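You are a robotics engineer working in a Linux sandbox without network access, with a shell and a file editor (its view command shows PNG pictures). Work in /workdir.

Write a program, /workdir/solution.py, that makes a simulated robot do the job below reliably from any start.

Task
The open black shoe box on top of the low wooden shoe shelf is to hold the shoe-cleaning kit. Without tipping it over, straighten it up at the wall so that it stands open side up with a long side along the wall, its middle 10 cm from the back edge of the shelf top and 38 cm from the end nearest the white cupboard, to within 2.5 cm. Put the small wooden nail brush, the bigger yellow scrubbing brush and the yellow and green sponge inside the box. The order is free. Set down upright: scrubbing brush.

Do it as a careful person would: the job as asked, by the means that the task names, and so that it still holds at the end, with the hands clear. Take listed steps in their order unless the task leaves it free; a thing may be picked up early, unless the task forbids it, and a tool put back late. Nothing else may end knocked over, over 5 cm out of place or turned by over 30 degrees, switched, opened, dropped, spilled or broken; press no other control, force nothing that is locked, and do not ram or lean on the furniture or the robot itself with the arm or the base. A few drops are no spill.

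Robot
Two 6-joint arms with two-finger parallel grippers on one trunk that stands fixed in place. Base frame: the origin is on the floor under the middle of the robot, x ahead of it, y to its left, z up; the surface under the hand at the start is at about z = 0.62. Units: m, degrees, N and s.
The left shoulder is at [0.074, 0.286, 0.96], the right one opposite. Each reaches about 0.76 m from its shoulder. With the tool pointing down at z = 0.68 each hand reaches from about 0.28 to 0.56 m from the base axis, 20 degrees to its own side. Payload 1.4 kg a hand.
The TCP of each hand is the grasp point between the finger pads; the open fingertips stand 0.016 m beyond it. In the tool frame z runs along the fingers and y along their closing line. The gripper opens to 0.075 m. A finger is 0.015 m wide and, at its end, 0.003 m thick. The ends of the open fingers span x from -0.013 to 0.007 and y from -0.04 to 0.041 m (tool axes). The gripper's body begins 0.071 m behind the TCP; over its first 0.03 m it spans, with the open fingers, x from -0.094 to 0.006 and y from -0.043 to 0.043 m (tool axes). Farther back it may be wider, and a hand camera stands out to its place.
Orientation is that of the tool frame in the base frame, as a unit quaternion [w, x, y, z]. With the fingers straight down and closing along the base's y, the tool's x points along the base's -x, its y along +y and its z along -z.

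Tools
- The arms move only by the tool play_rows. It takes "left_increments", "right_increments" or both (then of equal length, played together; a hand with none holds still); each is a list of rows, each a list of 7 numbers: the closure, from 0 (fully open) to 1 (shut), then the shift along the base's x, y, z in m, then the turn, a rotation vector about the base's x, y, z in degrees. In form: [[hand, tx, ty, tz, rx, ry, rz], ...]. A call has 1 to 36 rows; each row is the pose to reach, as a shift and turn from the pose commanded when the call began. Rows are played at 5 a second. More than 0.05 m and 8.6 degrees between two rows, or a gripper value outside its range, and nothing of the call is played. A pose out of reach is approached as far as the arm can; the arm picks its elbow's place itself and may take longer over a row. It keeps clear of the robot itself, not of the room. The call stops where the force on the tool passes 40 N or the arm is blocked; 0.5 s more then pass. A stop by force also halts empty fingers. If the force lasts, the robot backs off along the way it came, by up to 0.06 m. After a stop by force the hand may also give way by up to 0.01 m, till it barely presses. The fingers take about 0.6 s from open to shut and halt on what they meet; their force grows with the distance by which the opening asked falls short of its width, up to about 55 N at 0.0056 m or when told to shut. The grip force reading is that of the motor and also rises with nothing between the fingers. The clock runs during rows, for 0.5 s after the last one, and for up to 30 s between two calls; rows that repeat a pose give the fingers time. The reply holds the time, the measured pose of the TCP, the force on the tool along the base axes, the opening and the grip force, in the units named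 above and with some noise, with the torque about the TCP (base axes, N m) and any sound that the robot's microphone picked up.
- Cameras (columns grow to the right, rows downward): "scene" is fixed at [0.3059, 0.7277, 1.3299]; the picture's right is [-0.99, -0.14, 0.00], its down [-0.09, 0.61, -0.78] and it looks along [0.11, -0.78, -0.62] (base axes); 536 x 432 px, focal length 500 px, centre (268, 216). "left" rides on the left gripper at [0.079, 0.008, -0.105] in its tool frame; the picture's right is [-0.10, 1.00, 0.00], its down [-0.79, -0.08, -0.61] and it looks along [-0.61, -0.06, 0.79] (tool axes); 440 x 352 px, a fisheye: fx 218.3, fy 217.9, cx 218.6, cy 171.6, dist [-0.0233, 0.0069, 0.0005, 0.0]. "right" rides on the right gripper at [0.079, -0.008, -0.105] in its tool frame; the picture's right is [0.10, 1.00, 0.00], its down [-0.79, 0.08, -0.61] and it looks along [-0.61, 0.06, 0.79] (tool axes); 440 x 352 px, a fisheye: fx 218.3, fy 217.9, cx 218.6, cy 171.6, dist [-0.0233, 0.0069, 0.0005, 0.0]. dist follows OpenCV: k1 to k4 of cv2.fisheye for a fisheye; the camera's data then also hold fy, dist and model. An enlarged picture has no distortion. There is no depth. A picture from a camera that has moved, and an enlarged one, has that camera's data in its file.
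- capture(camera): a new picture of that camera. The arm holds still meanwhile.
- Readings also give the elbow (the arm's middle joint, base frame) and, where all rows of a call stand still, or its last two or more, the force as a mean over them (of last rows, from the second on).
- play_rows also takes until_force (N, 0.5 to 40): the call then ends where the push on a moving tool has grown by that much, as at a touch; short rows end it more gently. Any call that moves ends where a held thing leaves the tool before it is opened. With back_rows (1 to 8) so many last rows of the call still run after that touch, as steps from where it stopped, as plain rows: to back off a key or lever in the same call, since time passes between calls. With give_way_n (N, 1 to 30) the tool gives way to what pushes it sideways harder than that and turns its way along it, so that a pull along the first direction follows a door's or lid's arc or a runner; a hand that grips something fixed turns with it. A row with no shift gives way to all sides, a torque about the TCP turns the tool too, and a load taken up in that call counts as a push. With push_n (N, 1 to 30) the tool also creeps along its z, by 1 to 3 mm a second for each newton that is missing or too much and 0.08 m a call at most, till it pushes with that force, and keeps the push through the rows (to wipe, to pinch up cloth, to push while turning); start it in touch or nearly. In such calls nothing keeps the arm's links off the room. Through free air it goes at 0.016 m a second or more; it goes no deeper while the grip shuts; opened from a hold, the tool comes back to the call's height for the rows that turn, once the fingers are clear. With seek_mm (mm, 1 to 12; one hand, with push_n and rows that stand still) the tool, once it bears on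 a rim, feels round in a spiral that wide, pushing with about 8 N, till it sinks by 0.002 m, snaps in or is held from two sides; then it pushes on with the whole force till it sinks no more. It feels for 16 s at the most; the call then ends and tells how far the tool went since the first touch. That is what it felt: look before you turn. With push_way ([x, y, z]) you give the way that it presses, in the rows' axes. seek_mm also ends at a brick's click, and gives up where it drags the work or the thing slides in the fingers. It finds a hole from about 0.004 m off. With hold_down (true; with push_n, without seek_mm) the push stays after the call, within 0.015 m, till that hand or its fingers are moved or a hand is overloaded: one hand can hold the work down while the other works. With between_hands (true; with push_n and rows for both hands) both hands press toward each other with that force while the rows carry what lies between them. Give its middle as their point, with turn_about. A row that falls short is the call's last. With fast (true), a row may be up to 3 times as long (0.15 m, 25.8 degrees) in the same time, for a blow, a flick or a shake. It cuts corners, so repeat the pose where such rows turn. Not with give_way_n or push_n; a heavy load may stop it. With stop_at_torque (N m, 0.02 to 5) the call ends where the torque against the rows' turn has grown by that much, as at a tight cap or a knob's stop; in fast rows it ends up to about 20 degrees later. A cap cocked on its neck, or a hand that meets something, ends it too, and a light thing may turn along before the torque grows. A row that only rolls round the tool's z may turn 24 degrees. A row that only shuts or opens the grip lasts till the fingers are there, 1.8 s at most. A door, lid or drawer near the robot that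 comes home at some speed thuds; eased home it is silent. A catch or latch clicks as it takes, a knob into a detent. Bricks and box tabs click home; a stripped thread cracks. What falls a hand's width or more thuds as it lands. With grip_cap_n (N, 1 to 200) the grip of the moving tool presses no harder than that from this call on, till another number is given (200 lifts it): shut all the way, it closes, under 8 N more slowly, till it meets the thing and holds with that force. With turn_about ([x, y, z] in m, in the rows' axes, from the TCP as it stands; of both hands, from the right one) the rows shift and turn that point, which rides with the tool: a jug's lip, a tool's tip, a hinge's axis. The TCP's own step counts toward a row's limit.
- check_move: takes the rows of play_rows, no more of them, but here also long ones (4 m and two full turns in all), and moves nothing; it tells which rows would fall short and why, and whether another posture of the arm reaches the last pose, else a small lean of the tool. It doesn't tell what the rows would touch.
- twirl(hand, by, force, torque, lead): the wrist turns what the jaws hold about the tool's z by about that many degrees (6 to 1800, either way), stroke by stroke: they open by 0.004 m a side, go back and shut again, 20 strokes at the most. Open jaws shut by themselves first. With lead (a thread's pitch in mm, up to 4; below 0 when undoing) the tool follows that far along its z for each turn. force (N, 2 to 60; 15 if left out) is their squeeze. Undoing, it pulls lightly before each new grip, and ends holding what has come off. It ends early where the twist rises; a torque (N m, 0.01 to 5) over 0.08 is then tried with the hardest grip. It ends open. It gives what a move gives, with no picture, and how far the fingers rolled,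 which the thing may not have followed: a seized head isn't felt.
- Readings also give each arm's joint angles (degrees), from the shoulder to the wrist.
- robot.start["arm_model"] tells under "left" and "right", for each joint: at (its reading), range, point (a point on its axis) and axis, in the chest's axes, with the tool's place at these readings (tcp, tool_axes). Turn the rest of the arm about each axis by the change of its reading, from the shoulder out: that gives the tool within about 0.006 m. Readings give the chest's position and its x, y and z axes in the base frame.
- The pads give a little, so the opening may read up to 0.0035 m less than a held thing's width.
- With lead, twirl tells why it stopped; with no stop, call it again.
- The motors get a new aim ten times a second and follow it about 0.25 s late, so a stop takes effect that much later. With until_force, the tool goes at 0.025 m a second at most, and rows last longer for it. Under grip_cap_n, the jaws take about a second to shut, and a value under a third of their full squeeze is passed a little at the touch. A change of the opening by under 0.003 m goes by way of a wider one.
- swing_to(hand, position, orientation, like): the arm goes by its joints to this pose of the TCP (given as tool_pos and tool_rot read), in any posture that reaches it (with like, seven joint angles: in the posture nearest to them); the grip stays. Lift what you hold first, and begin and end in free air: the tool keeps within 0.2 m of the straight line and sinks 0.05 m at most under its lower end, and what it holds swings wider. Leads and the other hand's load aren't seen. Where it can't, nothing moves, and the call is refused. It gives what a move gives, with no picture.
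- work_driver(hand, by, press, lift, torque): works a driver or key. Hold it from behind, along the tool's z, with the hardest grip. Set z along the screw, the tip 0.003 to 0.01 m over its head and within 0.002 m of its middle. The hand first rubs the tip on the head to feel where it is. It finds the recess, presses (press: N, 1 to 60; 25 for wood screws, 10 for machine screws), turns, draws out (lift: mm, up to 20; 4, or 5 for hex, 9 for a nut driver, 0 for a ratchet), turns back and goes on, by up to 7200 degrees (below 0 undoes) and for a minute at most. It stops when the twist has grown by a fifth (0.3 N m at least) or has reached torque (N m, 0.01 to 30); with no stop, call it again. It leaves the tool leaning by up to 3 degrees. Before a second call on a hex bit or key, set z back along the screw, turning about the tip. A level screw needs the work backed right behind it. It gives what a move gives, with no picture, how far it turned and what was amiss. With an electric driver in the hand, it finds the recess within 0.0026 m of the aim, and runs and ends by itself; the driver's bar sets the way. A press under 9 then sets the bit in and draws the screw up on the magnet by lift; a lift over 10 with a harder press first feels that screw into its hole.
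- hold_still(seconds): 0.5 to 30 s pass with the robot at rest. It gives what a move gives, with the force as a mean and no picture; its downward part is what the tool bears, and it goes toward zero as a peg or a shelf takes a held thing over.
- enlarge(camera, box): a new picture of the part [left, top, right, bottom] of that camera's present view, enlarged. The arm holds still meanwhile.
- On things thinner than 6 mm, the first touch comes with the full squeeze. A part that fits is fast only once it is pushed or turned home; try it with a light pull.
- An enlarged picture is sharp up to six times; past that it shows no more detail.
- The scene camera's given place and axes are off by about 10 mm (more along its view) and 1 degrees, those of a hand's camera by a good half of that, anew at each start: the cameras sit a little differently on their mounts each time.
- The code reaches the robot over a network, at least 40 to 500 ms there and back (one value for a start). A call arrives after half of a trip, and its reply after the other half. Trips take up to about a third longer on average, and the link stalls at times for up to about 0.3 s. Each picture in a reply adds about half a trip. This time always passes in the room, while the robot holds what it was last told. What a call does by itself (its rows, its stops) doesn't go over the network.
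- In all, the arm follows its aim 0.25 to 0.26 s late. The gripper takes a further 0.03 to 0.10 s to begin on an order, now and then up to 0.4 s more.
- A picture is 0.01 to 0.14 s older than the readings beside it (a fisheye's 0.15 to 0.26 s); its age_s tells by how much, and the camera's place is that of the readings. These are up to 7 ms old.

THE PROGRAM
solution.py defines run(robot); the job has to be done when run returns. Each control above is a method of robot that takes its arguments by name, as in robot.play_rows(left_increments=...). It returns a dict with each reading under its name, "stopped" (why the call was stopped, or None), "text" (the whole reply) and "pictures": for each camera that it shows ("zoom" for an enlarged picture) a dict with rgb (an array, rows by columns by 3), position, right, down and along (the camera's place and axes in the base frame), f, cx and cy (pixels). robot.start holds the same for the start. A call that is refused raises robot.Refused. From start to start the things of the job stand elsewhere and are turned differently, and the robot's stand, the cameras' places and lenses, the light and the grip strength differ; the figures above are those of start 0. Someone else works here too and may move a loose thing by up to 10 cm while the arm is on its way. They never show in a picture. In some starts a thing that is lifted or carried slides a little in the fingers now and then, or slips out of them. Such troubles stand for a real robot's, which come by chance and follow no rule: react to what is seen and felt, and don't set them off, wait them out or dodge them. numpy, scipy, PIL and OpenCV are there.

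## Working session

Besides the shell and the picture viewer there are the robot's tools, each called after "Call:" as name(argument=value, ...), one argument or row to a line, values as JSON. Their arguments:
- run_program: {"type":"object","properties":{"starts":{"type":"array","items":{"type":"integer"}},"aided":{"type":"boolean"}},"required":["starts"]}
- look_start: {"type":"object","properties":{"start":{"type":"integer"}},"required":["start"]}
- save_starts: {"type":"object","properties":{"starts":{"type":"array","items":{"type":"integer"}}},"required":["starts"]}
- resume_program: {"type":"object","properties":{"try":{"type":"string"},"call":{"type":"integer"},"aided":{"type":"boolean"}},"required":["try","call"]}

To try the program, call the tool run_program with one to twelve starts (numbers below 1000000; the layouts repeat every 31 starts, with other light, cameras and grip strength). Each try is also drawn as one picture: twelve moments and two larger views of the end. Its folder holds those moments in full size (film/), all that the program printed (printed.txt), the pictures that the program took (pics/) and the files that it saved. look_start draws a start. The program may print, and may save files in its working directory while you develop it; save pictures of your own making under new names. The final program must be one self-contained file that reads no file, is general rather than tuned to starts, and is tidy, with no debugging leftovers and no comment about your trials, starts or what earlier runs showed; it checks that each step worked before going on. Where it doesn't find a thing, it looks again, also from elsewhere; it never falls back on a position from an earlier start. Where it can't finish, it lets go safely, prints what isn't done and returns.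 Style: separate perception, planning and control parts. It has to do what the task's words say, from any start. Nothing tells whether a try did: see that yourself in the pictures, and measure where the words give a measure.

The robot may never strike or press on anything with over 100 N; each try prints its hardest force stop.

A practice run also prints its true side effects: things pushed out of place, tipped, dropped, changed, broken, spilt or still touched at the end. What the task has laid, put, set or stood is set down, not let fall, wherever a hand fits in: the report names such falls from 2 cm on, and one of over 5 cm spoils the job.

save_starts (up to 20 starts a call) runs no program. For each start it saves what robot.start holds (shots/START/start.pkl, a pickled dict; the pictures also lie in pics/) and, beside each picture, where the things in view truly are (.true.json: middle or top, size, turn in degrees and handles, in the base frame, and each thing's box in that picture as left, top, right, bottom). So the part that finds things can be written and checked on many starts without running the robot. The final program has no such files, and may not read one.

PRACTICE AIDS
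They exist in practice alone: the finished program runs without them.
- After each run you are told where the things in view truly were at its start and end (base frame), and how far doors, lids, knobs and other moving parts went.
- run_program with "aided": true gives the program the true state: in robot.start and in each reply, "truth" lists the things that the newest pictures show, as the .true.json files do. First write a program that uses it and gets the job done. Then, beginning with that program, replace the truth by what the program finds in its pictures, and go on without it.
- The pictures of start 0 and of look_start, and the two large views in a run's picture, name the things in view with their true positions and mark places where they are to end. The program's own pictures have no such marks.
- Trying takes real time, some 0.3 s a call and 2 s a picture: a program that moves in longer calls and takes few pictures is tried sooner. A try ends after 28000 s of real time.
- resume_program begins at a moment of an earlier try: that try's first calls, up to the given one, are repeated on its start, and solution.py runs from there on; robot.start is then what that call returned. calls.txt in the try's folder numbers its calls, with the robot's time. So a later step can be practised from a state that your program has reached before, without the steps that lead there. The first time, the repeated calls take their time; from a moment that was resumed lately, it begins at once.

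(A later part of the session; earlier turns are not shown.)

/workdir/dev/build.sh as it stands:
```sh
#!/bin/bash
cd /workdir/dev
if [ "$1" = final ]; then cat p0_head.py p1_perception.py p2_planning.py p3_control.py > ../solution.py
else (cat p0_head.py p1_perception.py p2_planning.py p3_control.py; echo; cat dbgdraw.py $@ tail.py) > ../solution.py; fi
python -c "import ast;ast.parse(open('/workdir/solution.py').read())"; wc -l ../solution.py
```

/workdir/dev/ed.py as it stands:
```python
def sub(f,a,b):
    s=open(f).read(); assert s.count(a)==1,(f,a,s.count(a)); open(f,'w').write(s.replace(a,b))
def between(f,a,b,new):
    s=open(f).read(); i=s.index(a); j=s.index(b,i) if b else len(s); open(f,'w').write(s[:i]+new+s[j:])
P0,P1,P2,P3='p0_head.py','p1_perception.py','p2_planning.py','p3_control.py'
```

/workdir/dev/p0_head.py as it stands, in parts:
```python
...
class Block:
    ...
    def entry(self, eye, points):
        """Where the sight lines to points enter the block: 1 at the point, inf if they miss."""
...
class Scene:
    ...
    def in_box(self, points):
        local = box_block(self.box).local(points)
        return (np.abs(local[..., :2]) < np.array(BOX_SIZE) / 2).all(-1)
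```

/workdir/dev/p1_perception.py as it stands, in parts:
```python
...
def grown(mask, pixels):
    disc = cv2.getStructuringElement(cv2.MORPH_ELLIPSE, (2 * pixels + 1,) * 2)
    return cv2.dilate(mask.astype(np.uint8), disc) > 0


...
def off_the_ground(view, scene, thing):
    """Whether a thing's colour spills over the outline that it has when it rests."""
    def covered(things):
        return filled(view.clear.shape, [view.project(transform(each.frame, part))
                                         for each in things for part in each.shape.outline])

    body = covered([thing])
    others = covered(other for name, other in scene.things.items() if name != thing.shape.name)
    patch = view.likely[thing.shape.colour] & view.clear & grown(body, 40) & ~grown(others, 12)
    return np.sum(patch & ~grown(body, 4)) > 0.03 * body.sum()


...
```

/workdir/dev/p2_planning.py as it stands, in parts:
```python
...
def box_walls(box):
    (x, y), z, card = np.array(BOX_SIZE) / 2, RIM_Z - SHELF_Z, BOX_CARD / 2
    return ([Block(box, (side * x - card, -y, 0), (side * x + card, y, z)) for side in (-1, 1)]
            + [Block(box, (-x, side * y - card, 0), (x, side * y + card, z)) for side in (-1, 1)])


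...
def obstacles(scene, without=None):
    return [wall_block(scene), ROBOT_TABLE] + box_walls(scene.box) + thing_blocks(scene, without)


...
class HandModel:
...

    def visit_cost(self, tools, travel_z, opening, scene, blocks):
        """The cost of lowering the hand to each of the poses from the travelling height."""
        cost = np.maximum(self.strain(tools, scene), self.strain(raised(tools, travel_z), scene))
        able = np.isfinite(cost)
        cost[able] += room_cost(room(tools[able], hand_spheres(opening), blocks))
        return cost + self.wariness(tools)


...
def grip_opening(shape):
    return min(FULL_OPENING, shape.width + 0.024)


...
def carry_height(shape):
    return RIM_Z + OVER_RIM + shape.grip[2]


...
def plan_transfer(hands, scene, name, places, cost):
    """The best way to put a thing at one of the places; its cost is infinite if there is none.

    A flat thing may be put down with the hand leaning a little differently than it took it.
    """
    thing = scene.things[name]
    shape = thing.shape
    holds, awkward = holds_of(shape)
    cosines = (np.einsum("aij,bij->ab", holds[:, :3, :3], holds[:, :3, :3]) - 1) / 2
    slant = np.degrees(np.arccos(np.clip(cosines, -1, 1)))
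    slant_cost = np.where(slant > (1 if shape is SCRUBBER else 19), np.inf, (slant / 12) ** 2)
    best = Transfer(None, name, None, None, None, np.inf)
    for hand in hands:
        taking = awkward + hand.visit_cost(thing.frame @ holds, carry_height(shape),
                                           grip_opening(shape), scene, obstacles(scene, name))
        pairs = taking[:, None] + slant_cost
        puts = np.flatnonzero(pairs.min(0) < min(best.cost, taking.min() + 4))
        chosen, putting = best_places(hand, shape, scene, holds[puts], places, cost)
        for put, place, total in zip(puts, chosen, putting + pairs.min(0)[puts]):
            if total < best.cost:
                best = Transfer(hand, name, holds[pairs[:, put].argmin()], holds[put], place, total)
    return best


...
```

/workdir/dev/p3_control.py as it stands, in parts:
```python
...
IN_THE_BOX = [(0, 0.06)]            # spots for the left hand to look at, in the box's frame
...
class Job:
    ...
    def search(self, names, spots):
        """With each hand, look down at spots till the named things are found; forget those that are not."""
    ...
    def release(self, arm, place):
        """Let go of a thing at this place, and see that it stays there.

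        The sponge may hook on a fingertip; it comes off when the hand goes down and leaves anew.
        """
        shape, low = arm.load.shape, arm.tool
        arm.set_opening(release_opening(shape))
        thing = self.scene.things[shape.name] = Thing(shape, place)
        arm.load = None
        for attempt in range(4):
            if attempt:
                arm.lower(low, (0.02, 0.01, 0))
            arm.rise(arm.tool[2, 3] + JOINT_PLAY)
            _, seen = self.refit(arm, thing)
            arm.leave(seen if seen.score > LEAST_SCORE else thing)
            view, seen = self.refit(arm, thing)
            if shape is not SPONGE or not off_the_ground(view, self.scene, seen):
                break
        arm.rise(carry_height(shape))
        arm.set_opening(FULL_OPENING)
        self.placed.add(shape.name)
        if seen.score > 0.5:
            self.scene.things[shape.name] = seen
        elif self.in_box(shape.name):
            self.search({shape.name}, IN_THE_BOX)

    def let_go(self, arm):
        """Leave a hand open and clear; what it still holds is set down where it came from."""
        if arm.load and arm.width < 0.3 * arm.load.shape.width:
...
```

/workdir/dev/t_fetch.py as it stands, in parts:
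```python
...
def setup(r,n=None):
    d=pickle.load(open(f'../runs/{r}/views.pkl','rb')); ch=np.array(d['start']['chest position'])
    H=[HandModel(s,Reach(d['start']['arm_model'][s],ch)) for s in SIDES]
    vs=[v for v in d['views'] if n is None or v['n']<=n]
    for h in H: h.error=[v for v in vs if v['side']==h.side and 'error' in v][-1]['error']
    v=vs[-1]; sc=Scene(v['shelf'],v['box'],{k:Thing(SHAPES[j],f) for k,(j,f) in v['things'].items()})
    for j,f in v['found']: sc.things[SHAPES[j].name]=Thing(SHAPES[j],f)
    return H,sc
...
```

```bash
cd /workdir/dev; python rec.py 025_start74 109 149 278; sed -n '/^def first_guesses/,$p' p1_perception.py; sed -n '/^def fit_outline/,/^def fit_two/p' p1_perception.py; sed -n '/^def rough_places/,/^def fit_out/p' p1_perception.py | head -50
```

```text
def first_guesses(view, scene, shape):
    """Frames near which a thing of this shape may lie."""
    visible, looks = view.clear & ~box_masks(view, scene)[0], [shape]
    if shape.colour == TWO_TONES:
        visible = ground_mask(view, scene)
        looks = [replace(shape, colour=colour, outline=[part]) for colour, part in zip(TWO_TONES, shape.outline)]
    for look in looks:
        for place in rough_places(view, scene, look, visible):
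            yield standing(*place)
            if shape.roll % 180 or shape is SCRUBBER:
                yield standing(*place) @ standing(0, 2 * np.vstack(look.outline)[:, 1].mean(), 180, 0)


def find_things(view, scene, shapes):
    """Things of these shapes, and others of their colours, as far as the picture shows them."""
    colours = {shape.colour for shape in shapes}
    fits = [fit_thing(view, scene, shape, frame)
            for shape in SHAPES if shape in shapes or (not shape.roll and shape.colour in colours)
            for frame in first_guesses(view, scene, shape)]
    for thing in fits:
        thing.score **= 1 + sum(np.linalg.norm(thing.position - spot) < 0.03 for spot in scene.false_alarms)
    things = {}
    for thing in sorted(fits, key=lambda fit: -fit.score):
        apart = all(block.distance(thing.position) > 0.008
                    for other in things.values() for block in other.blocks())
        if thing.score >= LEAST_SCORE and apart:
            things.setdefault(thing.shape.name, thing)
    return things


def fit_outline(view, shape, visible, frame_of):
    """Fit a shape's outline to the picture; its pose is a function of a change in x, y and yaw."""
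    camera = view.frame()

    def outline(change):
        frame = frame_of(change)
        return [view.camera.project(camera, transform(frame, part)) for part in shape.outline]

    def misfit(change):
        return ((weights @ np.vstack(outline(change)) - pixels) * inward).sum(1)[found]

    change = np.zeros(3)
    for reach in (12, 9, 6, 4, 3, 3):
        weights, inward = silhouette(outline(change), 50)
        rim = weights @ np.vstack(outline(change))
        pixels, rise = find_steps(view.layers[shape.colour], visible, rim, inward, reach)
        found = rise > 0.12
        change = improve(misfit, change, change, PLACE_SPREAD, noise=2, outlier=reach / 3)
    shown = np.all([sample(visible, rim + side * inward) > 0.99 for side in (-2, 2)], 0)
    likely = view.likely[shape.colour]
    agreed = np.sum(np.abs(misfit(change))[shown[found]] < 2) / (0.7 * shown.sum() + 0.3 * len(rim))
    by_edges = agreed * ramp(sample(likely, rim + 3 * inward)[shown].sum() / (1 + shown.sum()), 0.2, 0.7)
    area = overlap(filled(visible.shape, outline(change)), likely, visible)
    score = {"yellow": ramp(area, 0.5, 0.9), "green": max(ramp(area, 0.7, 0.92), by_edges),
             "beech": by_edges}[shape.colour]
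    return Thing(shape, frame_of(change), score * ramp(shown.mean(), 0.2, 0.5))


def fit_two_tones(view, shape, ground, frame_of):
def rough_places(view, scene, shape, visible, count=3, cell=0.003, pad=36):
    """The likeliest places of a shape, by the contrast round its outline in a view from above."""
    xs = scene.shelf[0, 3] + np.arange(-0.19 - pad * cell, 0.19 + pad * cell, cell)
    ys = scene.shelf[1, 3] + np.arange(-0.40 - pad * cell, 0.40 + pad * cell, cell)
    level = SHELF_Z + shape.outline[0][:, 2].mean()
    pixels = view.project(np.stack(grid(xs, ys, level), -1).reshape(len(xs), len(ys), 3))
    seen = sample(visible, pixels) > 0.99
    layer, likely = (np.where(seen, sample(image[shape.colour], pixels), np.float32("nan"))
                     for image in (view.layers, view.likely))

    def at(image, offset):
        i, j = pad + np.round(offset / cell).astype(int)
        return image[i:i + len(xs) - 2 * pad, j:j + len(ys) - 2 * pad]

    weights, inward = silhouette([part[:, :2] / cell for part in shape.outline], 28)
    rim = weights @ np.vstack(shape.outline)[:, :2]
    yaws = np.arange(0, 180, 10)
    scores = []
    for spin in turn("z", yaws)[:, :2, :2]:
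        score = 0
        for point, way in zip(rim @ spin.T, inward @ spin.T):
            step = at(layer, point + 0.005 * way) - at(layer, point - 0.006 * way)
            vote = np.clip(step, -0.6, 0.6) + 0.4 * at(likely, point + 0.009 * way)
            score += np.where(np.isnan(vote), np.float32(0.3), vote)
        scores.append(score / len(rim))
    best, best_yaw = np.max(scores, 0), yaws[np.argmax(scores, 0)]
    places = []
    while len(places) < count and best.max() > 0.42:
        i, j = np.unravel_index(best.argmax(), best.shape)
        places.append((xs[i + pad], ys[j + pad], best_yaw[i, j]))
        cv2.circle(best, (int(j), int(i)), int(0.02 / cell), 0, -1)
    return places


def overlap(body, patch, visible):
    """From 0 to 1, how well a mask covers the coloured patch at its place; hidden parts count against it."""
    around = visible & grown(body, 12)
    return np.sum(around & body & patch) / (1 + np.sum(around & (body | patch)) + 0.2 * np.sum(body & ~visible))


def fit_outline(view, shape, visible, frame_of):
```

View /workdir/view/m.png

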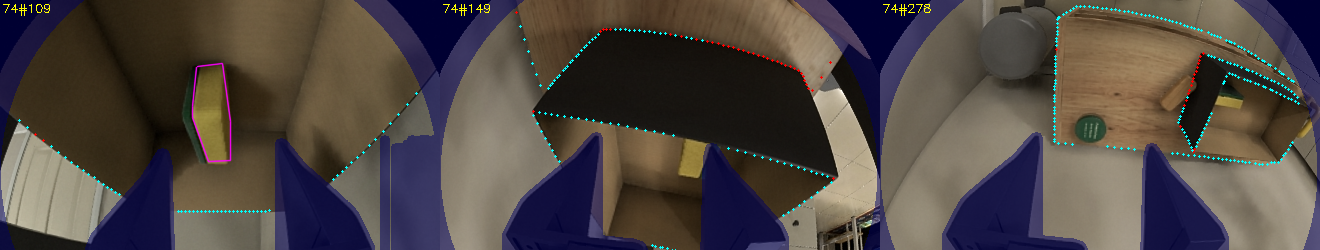

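```bash
cd /workdir/dev; python - <<'E'
from ed import *
sub(P1,'''    return np.sum(patch & ~grown(body, 4)) > 0.03 * body.sum()
''','''    return patch.sum() > 0.6 * body.sum() and np.sum(patch & ~grown(body, 8)) > 0.028 * body.sum()
''')
sub(P1,'"""Whether a thing\'s colour spills over the outline that it has when it rests."""','"""Whether a thing\'s colour spills well over the outline that it has when it rests."""')
sub(P2,'''    def visit_cost(self, tools''','''    def blindness(self, tools, scene):
        """A cost for poses that the box's walls hide from the hand's camera as it comes down to them."""
        eyes = (tools @ self.camera.mount)[:, :3, 3] + (0, 0, 0.035)
        return 3.0 * np.any([wall.entry(tools[:, :3, 3], eyes) < 1 for wall in box_walls(scene.box)], axis=0)

    def visit_cost(self, tools''')
sub(P2,'''        taking = awkward + hand.visit_cost(thing.frame @ holds, carry_height(shape),
                                           grip_opening(shape), scene, obstacles(scene, name))
''','''        taking = awkward + hand.blindness(thing.frame @ holds, scene) + hand.visit_cost(
            thing.frame @ holds, carry_height(shape), grip_opening(shape), scene, obstacles(scene, name))
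''')
sub(P3,'''        self.placed.add(shape.name)
        if seen.score > 0.5:
            self.scene.things[shape.name] = seen
        elif self.in_box(shape.name):
            self.search({shape.name}, IN_THE_BOX)
''','''        self.placed.add(shape.name)
        if seen.score > 0.5:
            self.scene.things[shape.name] = seen
            if not shape.roll:
                self.fallen.discard(shape.name)
        elif self.in_box(shape.name):
            self.search({shape.name}, IN_THE_BOX)
''')
E
sed -i "s/^    vs=\[v for v in d\['views'\] if n is None/    for h in H: h.camera=load_run(r)[1][h.side]\n&/" t_fetch.py
sed -n '/def entry/,/^$/p' p0_head.py; OMP_NUM_THREADS=1 python t_fetch2.py 023 | cut -c1-150; cat x_drop.py x_placed.py
```

```text
    def entry(self, eye, points):
        """Where the sight lines to points enter the block: 1 at the point, inf if they miss."""
        origin = self.local(eye)
        way = self.local(points) - origin + 1e-12
        first, second = (self.low - origin) / way, (self.high - origin) / way
        near, far = np.minimum(first, second).max(-1), np.maximum(first, second).min(-1)
        return np.where((near < far) & (far > 0), near, np.inf)

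102 sp 113/1.4 | na 181/3.2 | sc 97/0.9
104 sp 120/0.3 | na 113/0.4 | sc 80/0.3 F(7 -40) 120/0.4 5s
106 sp 128/1.4 | na 124/0.6 | sc 98/0.3
108 sp 124/1.1 | sp 125/1.1 | na 134/0.3 | sc 104/0.3
109 sp 107/0.3 | na 112/0.4 | sc 75/0.6 F(-18 -40) 115/0.7 5s
110 sp 116/0.3 | na 125/0.3 | sc 78/0.4 F(17 -40) 118/0.4 4s
111 sp 117/0.8 | na 123/0.3 | sc 95/0.5
112 sp 113/1.4 | na 127/0.7 | sc 102/0.7
94 sp 114/1.4 | na 121/0.7 | sc 64/0.8 F(-36 -40) 124/0.6 2s

import zlib
_X = dict(rng=None, plan=None)
_take00, _down00, _init00 = Job.take, Job.bring_down, Job.__init__
def _xinit(job, robot):
    _init00(job, robot)
    r = _X['rng'] = np.random.default_rng(zlib.crc32(robot.start['pictures']['left']['rgb'][100:110, 200:210].tobytes()))
    _X['plan'] = {n: r.choice(X_MODES) for n in KIT}
def _xdrop(arm, name, roll):
    print('DROP', name, _X['plan'].pop(name), round(roll))
    if roll: arm.follow([arm.tool @ pose((0, 0, 0), turn('x', roll))])
    arm.set_opening(FULL_OPENING); arm.set_opening(0)
    raise Setback('dropped')
def _xtake(job, plan):
    ok = _take00(job, plan)
    if ok and _X['plan'].get(plan.name) == 'lift': _xdrop(plan.hand, plan.name, _X['rng'].choice([-1, 1]) * _X['rng'].uniform(15, 40))
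    return ok
def _xdown(job, arm, target):
    name = arm.load.shape.name; m = _X['plan'].get(name)
    if m == 'over': arm.move([raised(target, carry_height(arm.load.shape))])
    if m in ('approach', 'over'): _xdrop(arm, name, 0)
    return _down00(job, arm, target)
X_MODES = ['lift', 'lift', 'approach', 'over']
Job.take, Job.bring_down, Job.__init__ = _xtake, _xdown, _xinit

_i00 = Job.__init__
def _i01(job, robot):
    _i00(job, robot)
_s00 = Job.survey
def _s01(job):
    _s00(job)
    if not hasattr(job, 'once'): job.once = job.placed = {n for n in KIT if job.in_box(n) and n != SCRUBBER.name}
Job.survey = _s01
```

```bash
cd /workdir/dev; ./build.sh
```

```text
1948 ../solution.py
```

Call:
run_program(
  starts=[74,126,127,128,129,130,132,133,134,136,137,138],
  aided=true,
)

```text
start 74: the program ran to its end; ended at 396 s after 221 calls; force stops 0; side effects: nail brush tipped; picture: runs/026_start74/film.png
truly, at the start (base frame, m): shoe box middle [0.497, 0.091, 0.678], turned 105.0 degrees; shoe shelf top top [0.525, 0.0, 0.62], turned -90.0 degrees; nail brush middle [0.402, -0.138, 0.637], turned -4.0 degrees; shoe box top [0.497, 0.091, 0.624], turned 105.0 degrees; scrubbing brush middle [0.446, 0.335, 0.662], turned -15.0 degrees; sponge middle [0.454, -0.328, 0.636]
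truly, at the end (base frame, m): shoe box middle [0.582, -0.004, 0.678], turned 90.0 degrees; shoe shelf top top [0.525, 0.0, 0.62], turned -90.0 degrees; nail brush middle [0.547, 0.08, 0.641], turned 91.0 degrees; shoe box top [0.582, -0.004, 0.624], turned 90.0 degrees; scrubbing brush middle [0.614, 0.055, 0.666], turned -90.0 degrees; sponge middle [0.585, -0.089, 0.64]; neutral polish lid middle [0.62, -0.286, 0.639], turned 0.0 degrees; neutral shoe polish tin middle [0.62, -0.286, 0.63], turned 0.0 degrees
truly, parts that move: pedal bin lid turns from 0 (shut) to 94 (open) degrees: -0 at the start, -0 to -0 on the way, -0 at the end
Setback: stopped in row 11 (right hand): the held thing left the tool; the commanded pose is now the measured one.
Not done: the nail brush is not set down in the box.

start 126: the program ran to its end; ended at 215 s after 143 calls; force stops 0; side effects: none; picture: runs/026_start126/film.png
truly, at the start (base frame, m): shoe box middle [0.36, -0.023, 0.678], turned 105.0 degrees; shoe shelf top top [0.425, -0.05, 0.62], turned -90.0 degrees; nail brush middle [0.365, -0.24, 0.637], turned 0.0 degrees; shoe box top [0.36, -0.023, 0.624], turned 105.0 degrees; scrubbing brush middle [0.516, 0.282, 0.662], turned 10.0 degrees; sponge middle [0.395, -0.336, 0.636]; neutral polish lid middle [0.545, -0.37, 0.639], turned 0.0 degrees; neutral shoe polish tin middle [0.545, -0.37, 0.63], turned 0.0 degrees
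truly, at the end (base frame, m): shoe box middle [0.483, -0.056, 0.678], turned 90.0 degrees; shoe shelf top top [0.425, -0.05, 0.62], turned -90.0 degrees; nail brush middle [0.447, -0.036, 0.641], turned 90.0 degrees; shoe box top [0.483, -0.056, 0.624], turned 90.0 degrees; scrubbing brush middle [0.517, 0.001, 0.666], turned -90.0 degrees; sponge middle [0.468, -0.145, 0.64]; neutral polish lid middle [0.545, -0.37, 0.639], turned 0.0 degrees; neutral shoe polish tin middle [0.545, -0.37, 0.63], turned 0.0 degrees
truly, parts that move: pedal bin lid turns from 0 (shut) to 94 (open) degrees: -0 at the start, -0 to -0 on the way, -0 at the end
Done.

start 127: the program ran to its end; ended at 249 s after 142 calls; force stops 0; side effects: none; picture: runs/026_start127/film.png
truly, at the start (base frame, m): shoe box middle [0.457, -0.001, 0.678], turned 105.0 degrees; shoe shelf top top [0.475, -0.05, 0.62], turned -90.0 degrees; nail brush middle [0.457, -0.244, 0.637], turned -10.0 degrees; shoe box top [0.457, -0.001, 0.624], turned 105.0 degrees; scrubbing brush middle [0.479, 0.286, 0.662], turned -163.0 degrees; sponge middle [0.387, -0.353, 0.636]; neutral polish lid middle [0.57, -0.347, 0.639], turned 0.0 degrees; neutral shoe polish tin middle [0.57, -0.347, 0.63], turned 0.0 degrees
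truly, at the end (base frame, m): shoe box middle [0.529, -0.06, 0.678], turned 90.0 degrees; nail brush middle [0.504, -0.026, 0.641], turned 90.0 degrees; shoe box top [0.529, -0.06, 0.624], turned 90.0 degrees; scrubbing brush middle [0.573, -0.008, 0.666], turned 90.0 degrees; sponge middle [0.529, -0.147, 0.64]; neutral polish lid middle [0.57, -0.347, 0.639], turned 0.0 degrees; neutral shoe polish tin middle [0.57, -0.347, 0.63], turned 0.0 degrees
truly, parts that move: pedal bin lid turns from 0 (shut) to 94 (open) degrees: -0 at the start, -0 to -0 on the way, -0 at the end
Done.

start 128: the program ran to its end; ended at 235 s after 160 calls; force stops 0; side effects: none; picture: runs/026_start128/film.png
truly, at the start (base frame, m): shoe box middle [0.425, -0.044, 0.678], turned 105.0 degrees; shoe shelf top top [0.475, -0.1, 0.62], turned -90.0 degrees; nail brush middle [0.379, -0.269, 0.637], turned -9.0 degrees; shoe box top [0.425, -0.044, 0.624], turned 105.0 degrees; scrubbing brush middle [0.517, 0.233, 0.662], turned -19.0 degrees; sponge middle [0.434, -0.394, 0.636]
truly, at the end (base frame, m): shoe box middle [0.529, -0.106, 0.678], turned 91.0 degrees; shoe shelf top top [0.475, -0.1, 0.62], turned -90.0 degrees; nail brush middle [0.501, -0.089, 0.641], turned 91.0 degrees; shoe box top [0.529, -0.106, 0.624], turned 91.0 degrees; scrubbing brush middle [0.561, -0.046, 0.666], turned -89.0 degrees; sponge middle [0.525, -0.202, 0.64]; neutral polish lid middle [0.57, -0.392, 0.639], turned 0.0 degrees; neutral shoe polish tin middle [0.57, -0.392, 0.63], turned 0.0 degrees
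truly, parts that move: shoe dryer door turns from 0 (shut) to 110 (open) degrees: 0 at the start, 0 to 0 on the way, 0 at the end; shoe dryer knob turns from 0 (shut) to 90 (open) degrees: 0 at the start, 0 to 0 on the way, 0 at the end; pedal bin lid turns from 0 (shut) to 94 (open) degrees: -0 at the start, -0 to -0 on the way, -0 at the end
Setback: stopped in row 10 (left hand): the held thing left the tool; the commanded pose is now the measured one.
Done.

start 129: the program ran to its end; ended at 304 s after 165 calls; force stops 0; side effects: none; picture: runs/026_start129/film.png
truly, at the start (base frame, m): shoe box middle [0.389, -0.022, 0.678], turned 105.0 degrees; shoe shelf top top [0.425, -0.1, 0.62], turned -90.0 degrees; nail brush middle [0.403, -0.265, 0.637], turned 74.0 degrees; shoe box top [0.389, -0.022, 0.624], turned 105.0 degrees; scrubbing brush middle [0.395, 0.236, 0.662], turned 0.0 degrees; sponge middle [0.31, -0.334, 0.636]; neutral polish lid middle [0.52, -0.377, 0.639], turned 0.0 degrees; neutral shoe polish tin middle [0.52, -0.377, 0.63], turned 0.0 degrees
truly, at the end (base frame, m): shoe box middle [0.479, -0.106, 0.678], turned 90.0 degrees; nail brush middle [0.452, -0.088, 0.641], turned -90.0 degrees; shoe box top [0.479, -0.106, 0.624], turned 90.0 degrees; scrubbing brush middle [0.519, -0.047, 0.666], turned -90.0 degrees; sponge middle [0.482, -0.198, 0.64]; neutral polish lid middle [0.52, -0.377, 0.639], turned 0.0 degrees; neutral shoe polish tin middle [0.52, -0.377, 0.63], turned 0.0 degrees
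truly, parts that move: shoe dryer door turns from 0 (shut) to 110 (open) degrees: 0 at the start, 0 to 0 on the way, 0 at the end; shoe dryer knob turns from 0 (shut) to 90 (open) degrees: 0 at the start, 0 to 0 on the way, 0 at the end; pedal bin lid turns from 0 (shut) to 94 (open) degrees: -0 at the start, -0 to -0 on the way, -0 at the end
Done.

start 130: the program ran to its end; ended at 262 s after 160 calls; force stops 0; side effects: none; picture: runs/026_start130/film.png
truly, at the start (base frame, m): shoe box middle [0.514, 0.067, 0.678], turned 105.0 degrees; shoe shelf top top [0.525, 0.0, 0.62], turned -90.0 degrees; nail brush middle [0.499, -0.175, 0.637], turned 158.0 degrees; shoe box top [0.514, 0.067, 0.624], turned 105.0 degrees; scrubbing brush middle [0.499, 0.325, 0.662], turned 155.0 degrees; sponge middle [0.531, -0.329, 0.636]
truly, at the end (base frame, m): shoe box middle [0.587, -0.008, 0.678], turned 90.0 degrees; nail brush middle [0.562, 0.026, 0.641], turned -90.0 degrees; shoe box top [0.587, -0.008, 0.624], turned 90.0 degrees; scrubbing brush middle [0.625, 0.044, 0.666], turned 90.0 degrees; sponge middle [0.559, -0.08, 0.64]; neutral polish lid middle [0.638, -0.32, 0.639], turned 0.0 degrees; neutral shoe polish tin middle [0.638, -0.32, 0.63], turned 0.0 degrees
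truly, parts that move: pedal bin lid turns from 0 (shut) to 94 (open) degrees: -0 at the start, -0 to -0 on the way, -0 at the end
Done.

start 132: the program ran to its end; ended at 213 s after 143 calls; force stops 0; side effects: none; picture: runs/026_start132/film.png
truly, at the start (base frame, m): shoe box middle [0.458, -0.025, 0.678], turned 105.0 degrees; shoe shelf top top [0.475, -0.05, 0.62], turned -90.0 degrees; nail brush middle [0.523, -0.239, 0.637], turned 10.0 degrees; shoe box top [0.458, -0.025, 0.624], turned 105.0 degrees; scrubbing brush middle [0.444, 0.264, 0.662], turned -178.0 degrees; sponge middle [0.446, -0.328, 0.636]
truly, at the end (base frame, m): shoe box middle [0.533, -0.053, 0.678], turned 90.0 degrees; nail brush middle [0.498, -0.022, 0.641], turned 90.0 degrees; shoe box top [0.533, -0.053, 0.624], turned 90.0 degrees; scrubbing brush middle [0.563, 0.003, 0.666], turned 90.0 degrees; sponge middle [0.527, -0.142, 0.64]; neutral polish lid middle [0.591, -0.37, 0.639], turned 0.0 degrees; neutral shoe polish tin middle [0.591, -0.37, 0.63], turned 0.0 degrees
truly, parts that move: pedal bin lid turns from 0 (shut) to 94 (open) degrees: -0 at the start, -0 to -0 on the way, -0 at the end
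Done.

start 133: the program ran to its end; ended at 242 s after 142 calls; force stops 0; side effects: none; picture: runs/026_start133/film.png
truly, at the start (base frame, m): shoe box middle [0.481, 0.054, 0.678], turned 105.0 degrees; shoe shelf top top [0.525, 0.0, 0.62], turned -90.0 degrees; nail brush middle [0.552, -0.194, 0.637], turned -58.0 degrees; shoe box top [0.481, 0.054, 0.624], turned 105.0 degrees; scrubbing brush middle [0.551, 0.297, 0.662], turned -17.0 degrees; sponge middle [0.42, -0.321, 0.636]; neutral polish lid middle [0.597, -0.32, 0.639], turned 0.0 degrees; neutral shoe polish tin middle [0.597, -0.32, 0.63], turned 0.0 degrees
truly, at the end (base frame, m): shoe box middle [0.583, -0.005, 0.678], turned 90.0 degrees; shoe shelf top top [0.525, 0.0, 0.62], turned -90.0 degrees; nail brush middle [0.562, 0.025, 0.641], turned -74.0 degrees; shoe box top [0.583, -0.005, 0.624], turned 90.0 degrees; scrubbing brush middle [0.619, 0.051, 0.666], turned -75.0 degrees; sponge middle [0.597, -0.094, 0.64]; neutral polish lid middle [0.597, -0.32, 0.639], turned 0.0 degrees; neutral shoe polish tin middle [0.597, -0.32, 0.63], turned 0.0 degrees
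truly, parts that move: pedal bin lid turns from 0 (shut) to 94 (open) degrees: -0 at the start, -0 to -0 on the way, -0 at the end
Done.

start 134: the program ran to its end; ended at 366 s after 204 calls; force stops 0; side effects: none; picture: runs/026_start134/film.png
truly, at the start (base frame, m): shoe box middle [0.533, 0.037, 0.678], turned 105.0 degrees; shoe shelf top top [0.525, -0.05, 0.62], turned -90.0 degrees; nail brush middle [0.49, -0.205, 0.637], turned 31.0 degrees; shoe box top [0.533, 0.037, 0.624], turned 105.0 degrees; scrubbing brush middle [0.519, 0.289, 0.662], turned -173.0 degrees; sponge middle [0.512, -0.327, 0.636]
truly, at the end (base frame, m): shoe box middle [0.589, -0.05, 0.678], turned 91.0 degrees; shoe shelf top top [0.525, -0.05, 0.62], turned -90.0 degrees; nail brush middle [0.561, 0.007, 0.641], turned 92.0 degrees; shoe box top [0.589, -0.05, 0.624], turned 91.0 degrees; scrubbing brush middle [0.629, 0.004, 0.666], turned 91.0 degrees; sponge middle [0.59, -0.136, 0.64]; neutral polish lid middle [0.62, -0.351, 0.639], turned 0.0 degrees; neutral shoe polish tin middle [0.62, -0.351, 0.63], turned 0.0 degrees
truly, parts that move: pedal bin lid turns from 0 (shut) to 94 (open) degrees: -0 at the start, -0 to -0 on the way, -0 at the end
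Setback: the hand did not get over the sponge.
Done.

start 136: the program ran to its end; ended at 285 s after 178 calls; force stops 0; side effects: none; picture: runs/026_start136/film.png
truly, at the start (base frame, m): shoe box middle [0.497, 0.091, 0.678], turned 105.0 degrees; shoe shelf top top [0.525, 0.0, 0.62], turned -90.0 degrees; nail brush middle [0.402, -0.138, 0.637], turned -4.0 degrees; shoe box top [0.497, 0.091, 0.624], turned 105.0 degrees; scrubbing brush middle [0.446, 0.335, 0.662], turned -15.0 degrees; sponge middle [0.454, -0.328, 0.636]; neutral polish lid middle [0.62, -0.286, 0.639], turned 0.0 degrees; neutral shoe polish tin middle [0.62, -0.286, 0.63], turned 0.0 degrees
truly, at the end (base frame, m): shoe box middle [0.584, -0.006, 0.678], turned 89.0 degrees; nail brush middle [0.558, 0.016, 0.641], turned 91.0 degrees; shoe box top [0.584, -0.006, 0.624], turned 89.0 degrees; scrubbing brush middle [0.629, 0.056, 0.666], turned -91.0 degrees; sponge middle [0.596, -0.095, 0.64]; neutral polish lid middle [0.62, -0.286, 0.639], turned 0.0 degrees; neutral shoe polish tin middle [0.62, -0.286, 0.63], turned 0.0 degrees
truly, parts that move: pedal bin lid turns from 0 (shut) to 94 (open) degrees: -0 at the start, -0 to -0 on the way, -0 at the end
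Done.

start 137: the program ran to its end; ended at 238 s after 142 calls; force stops 0; side effects: none; picture: runs/026_start137/film.png
truly, at the start (base frame, m): shoe box middle [0.443, 0.08, 0.678], turned 105.0 degrees; shoe shelf top top [0.425, 0.0, 0.62], turned -90.0 degrees; nail brush middle [0.311, -0.159, 0.637], turned -113.0 degrees; shoe box top [0.443, 0.08, 0.624], turned 105.0 degrees; scrubbing brush middle [0.363, 0.34, 0.662], turned -169.0 degrees; sponge middle [0.364, -0.307, 0.636]; neutral polish lid middle [0.52, -0.295, 0.639], turned 0.0 degrees
truly, at the end (base frame, m): shoe box middle [0.489, -0.002, 0.678], turned 91.0 degrees; nail brush middle [0.464, 0.024, 0.641], turned -90.0 degrees; shoe box top [0.489, -0.002, 0.624], turned 91.0 degrees; scrubbing brush middle [0.532, 0.063, 0.666], turned 90.0 degrees; sponge middle [0.504, -0.092, 0.64]; neutral polish lid middle [0.52, -0.295, 0.639], turned 0.0 degrees; neutral shoe polish tin middle [0.52, -0.295, 0.63], turned 0.0 degrees
truly, parts that move: pedal bin lid turns from 0 (shut) to 94 (open) degrees: -0 at the start, -0 to -0 on the way, -0 at the end
Done.

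start 138: the program ran to its end; ended at 294 s after 185 calls; force stops 0; side effects: none; picture: runs/026_start138/film.png
truly, at the start (base frame, m): shoe box middle [0.543, 0.05, 0.678], turned 105.0 degrees; shoe shelf top top [0.525, -0.05, 0.62], turned -90.0 degrees; nail brush middle [0.452, -0.203, 0.637], turned -115.0 degrees; shoe box top [0.543, 0.05, 0.624], turned 105.0 degrees; scrubbing brush middle [0.487, 0.286, 0.662], turned 0.0 degrees; sponge middle [0.462, -0.329, 0.636]; shoe dryer door middle [0.482, 0.751, 0.985], turned to 0.0 degrees (shut 0.0, open 110.0); shoe dryer knob middle [0.543, 0.736, 0.829], turned to 0.0 degrees (shut 0.0, open 90.0); neutral polish lid middle [0.62, -0.344, 0.639], turned 0.0 degrees; neutral shoe polish tin middle [0.62, -0.344, 0.63], turned 0.0 degrees
truly, at the end (base frame, m): shoe box middle [0.593, -0.052, 0.678], turned 90.0 degrees; shoe shelf top top [0.525, -0.05, 0.62], turned -90.0 degrees; nail brush middle [0.566, -0.022, 0.641], turned -91.0 degrees; shoe box top [0.593, -0.052, 0.624], turned 90.0 degrees; scrubbing brush middle [0.635, 0.005, 0.666], turned -90.0 degrees; sponge middle [0.588, -0.14, 0.64]; neutral polish lid middle [0.62, -0.344, 0.639], turned 0.0 degrees; neutral shoe polish tin middle [0.62, -0.344, 0.63], turned 0.0 degrees
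truly, parts that move: shoe dryer door turns from 0 (shut) to 110 (open) degrees: 0 at the start, 0 to 0 on the way, 0 at the end; shoe dryer knob turns from 0 (shut) to 90 (open) degrees: 0 at the start, 0 to 0 on the way, 0 at the end; pedal bin lid turns from 0 (shut) to 94 (open) degrees: -0 at the start, -0 to -0 on the way, -0 at the end
Done.
```

```bash
cd /workdir/runs; grep -B9 "PRINT Setback" 026_start134/log.txt | sed -E 's/pack>//; s/ agree//' | cut -c1-130; grep "PRINT\|nai\|stopped" 026_start74/log.txt | sed -E 's/e\([^)]*\) ?//g; s/pack>//; s/ agree//; s/\| pol2[^|]*//; s/\| scr0[^|]*//; s/\| spo1[^|]*//' | cut -c1-110 | tail -n +6; cat ../dev/x_dropnail.py
```

```text
#25 43s slide_box>let_go l n7 g0.60  p(369 44 787) -92/17/-5 F(-0 -0 -2) w30.4/0  
#26 45s slide_box>let_go l n3 g0.00  p(370 44 788) -92/17/-5 F(-1 1 -2) w75.0/0  
#27 49s survey>withdraw>travel l n16 g0.00  p(412 255 966) -2/6/3 F(-5 0 -3) w75.0/0  
  #29 look e(-1 1 -0|-2.2 -3.5 0.9) e(-2 3 -1|-1.3 1.4 -2.6) 0.82 0.16 box (-0 1 -0d) | nai3 0.98 (-1 1 -1d) | pol2 1.00 (620 -350
#30 60s take>travel r n19 g0.00  p(520 -320 700) -100/-9/-7 F(-1 0 2) w75.0/0  
  #31 look e(0 2 -4|-1.6 1.9 -1.7) 0.00 0.00 box (-0 1 -0d) | spo1 1.00 (-2 0 -0d)
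#32 63s take r n4 g0.00  p(505 -325 694) -101/-10/-9 F(6 -2 -3) w75.0/0  
#33 64s take r n4 g0.00  p(510 -328 696) -101/-10/-8 F(1 -0 -2) w75.0/0  
#34 66s take r n4 g0.00  p(518 -329 692) -101/-10/-6 F(-5 2 2) w75.0/0  
PRINT Setback: the hand did not get over the sponge.
#78 140s take r n11 g1.00  p(474 -136 788) -5/33/1 F(2 2 0) w0.0/6 stopped in row 11 (right hand): the held th
PRINT Setback: stopped in row 11 (right hand): the held thing left the tool; the commanded pose is now the mea
  #84 look 0.88 0.33 box (-1 0 0d) | nai7 0.88 (-3 4 -2d) 
  #101 look 0.91 0.67 box (-1 1 0d) | nai7 0.80 (-1 2 -2d) 
  #103 look 0.43 0.29 box (-1 1 0d) | nai7 0.87 (-0 3 1d)
  #107 look 0.53 0.64 box (-1 1 0d) | nai7 0.92 (-2 3 0d)
  #127 look 0.00 0.00 box (-1 2 0d) | refit nai 0.90 (-1 -2)
  #132 look 0.76 0.42 box (-1 2 0d) | refit nai 0.87 (-0 -0)
  #210 look 0.93 0.65 box (0 -1 0d) | nai MISSING
  #213 look 0.98 0.87 box (0 -1 0d) | nai MISSING
  #216 look 0.96 0.80 box (-0 -1 0d) | nai MISSING | nai MISSING
  #218 look 0.94 0.77 box (-0 -1 0d) | nai MISSING
  #220 look 0.91 0.71 box (-0 -1 0d) | nai3 0.78 (-5 -1 -0d)
PRINT Not done: the nail brush is not set down in the box.

import zlib
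_X = dict(rng=None, plan=None)
_take00, _down00, _init00 = Job.take, Job.bring_down, Job.__init__
def _xinit(job, robot):
    _init00(job, robot)
    r = _X['rng'] = np.random.default_rng(zlib.crc32(robot.start['pictures']['left']['rgb'][100:110, 200:210].tobytes()))
    _X['plan'] = {n: r.choice(X_MODES) for n in ['nail brush']}
def _xdrop(arm, name, roll):
    print('DROP', name, _X['plan'].pop(name), round(roll))
    if roll: arm.follow([arm.tool @ pose((0, 0, 0), turn('x', roll))])
    arm.set_opening(FULL_OPENING); arm.set_opening(0)
    raise Setback('dropped')
def _xtake(job, plan):
    ok = _take00(job, plan)
    if ok and _X['plan'].get(plan.name) == 'lift': _xdrop(plan.hand, plan.name, _X['rng'].choice([-1, 1]) * _X['rng'].uniform(15, 40))
    return ok
def _xdown(job, arm, target):
    name = arm.load.shape.name; m = _X['plan'].get(name)
    if m == 'over': arm.move([raised(target, carry_height(arm.load.shape))])
    if m in ('approach', 'over'): _xdrop(arm, name, 0)
    return _down00(job, arm, target)
X_MODES = ['lift']
Job.take, Job.bring_down, Job.__init__ = _xtake, _xdown, _xinit
```

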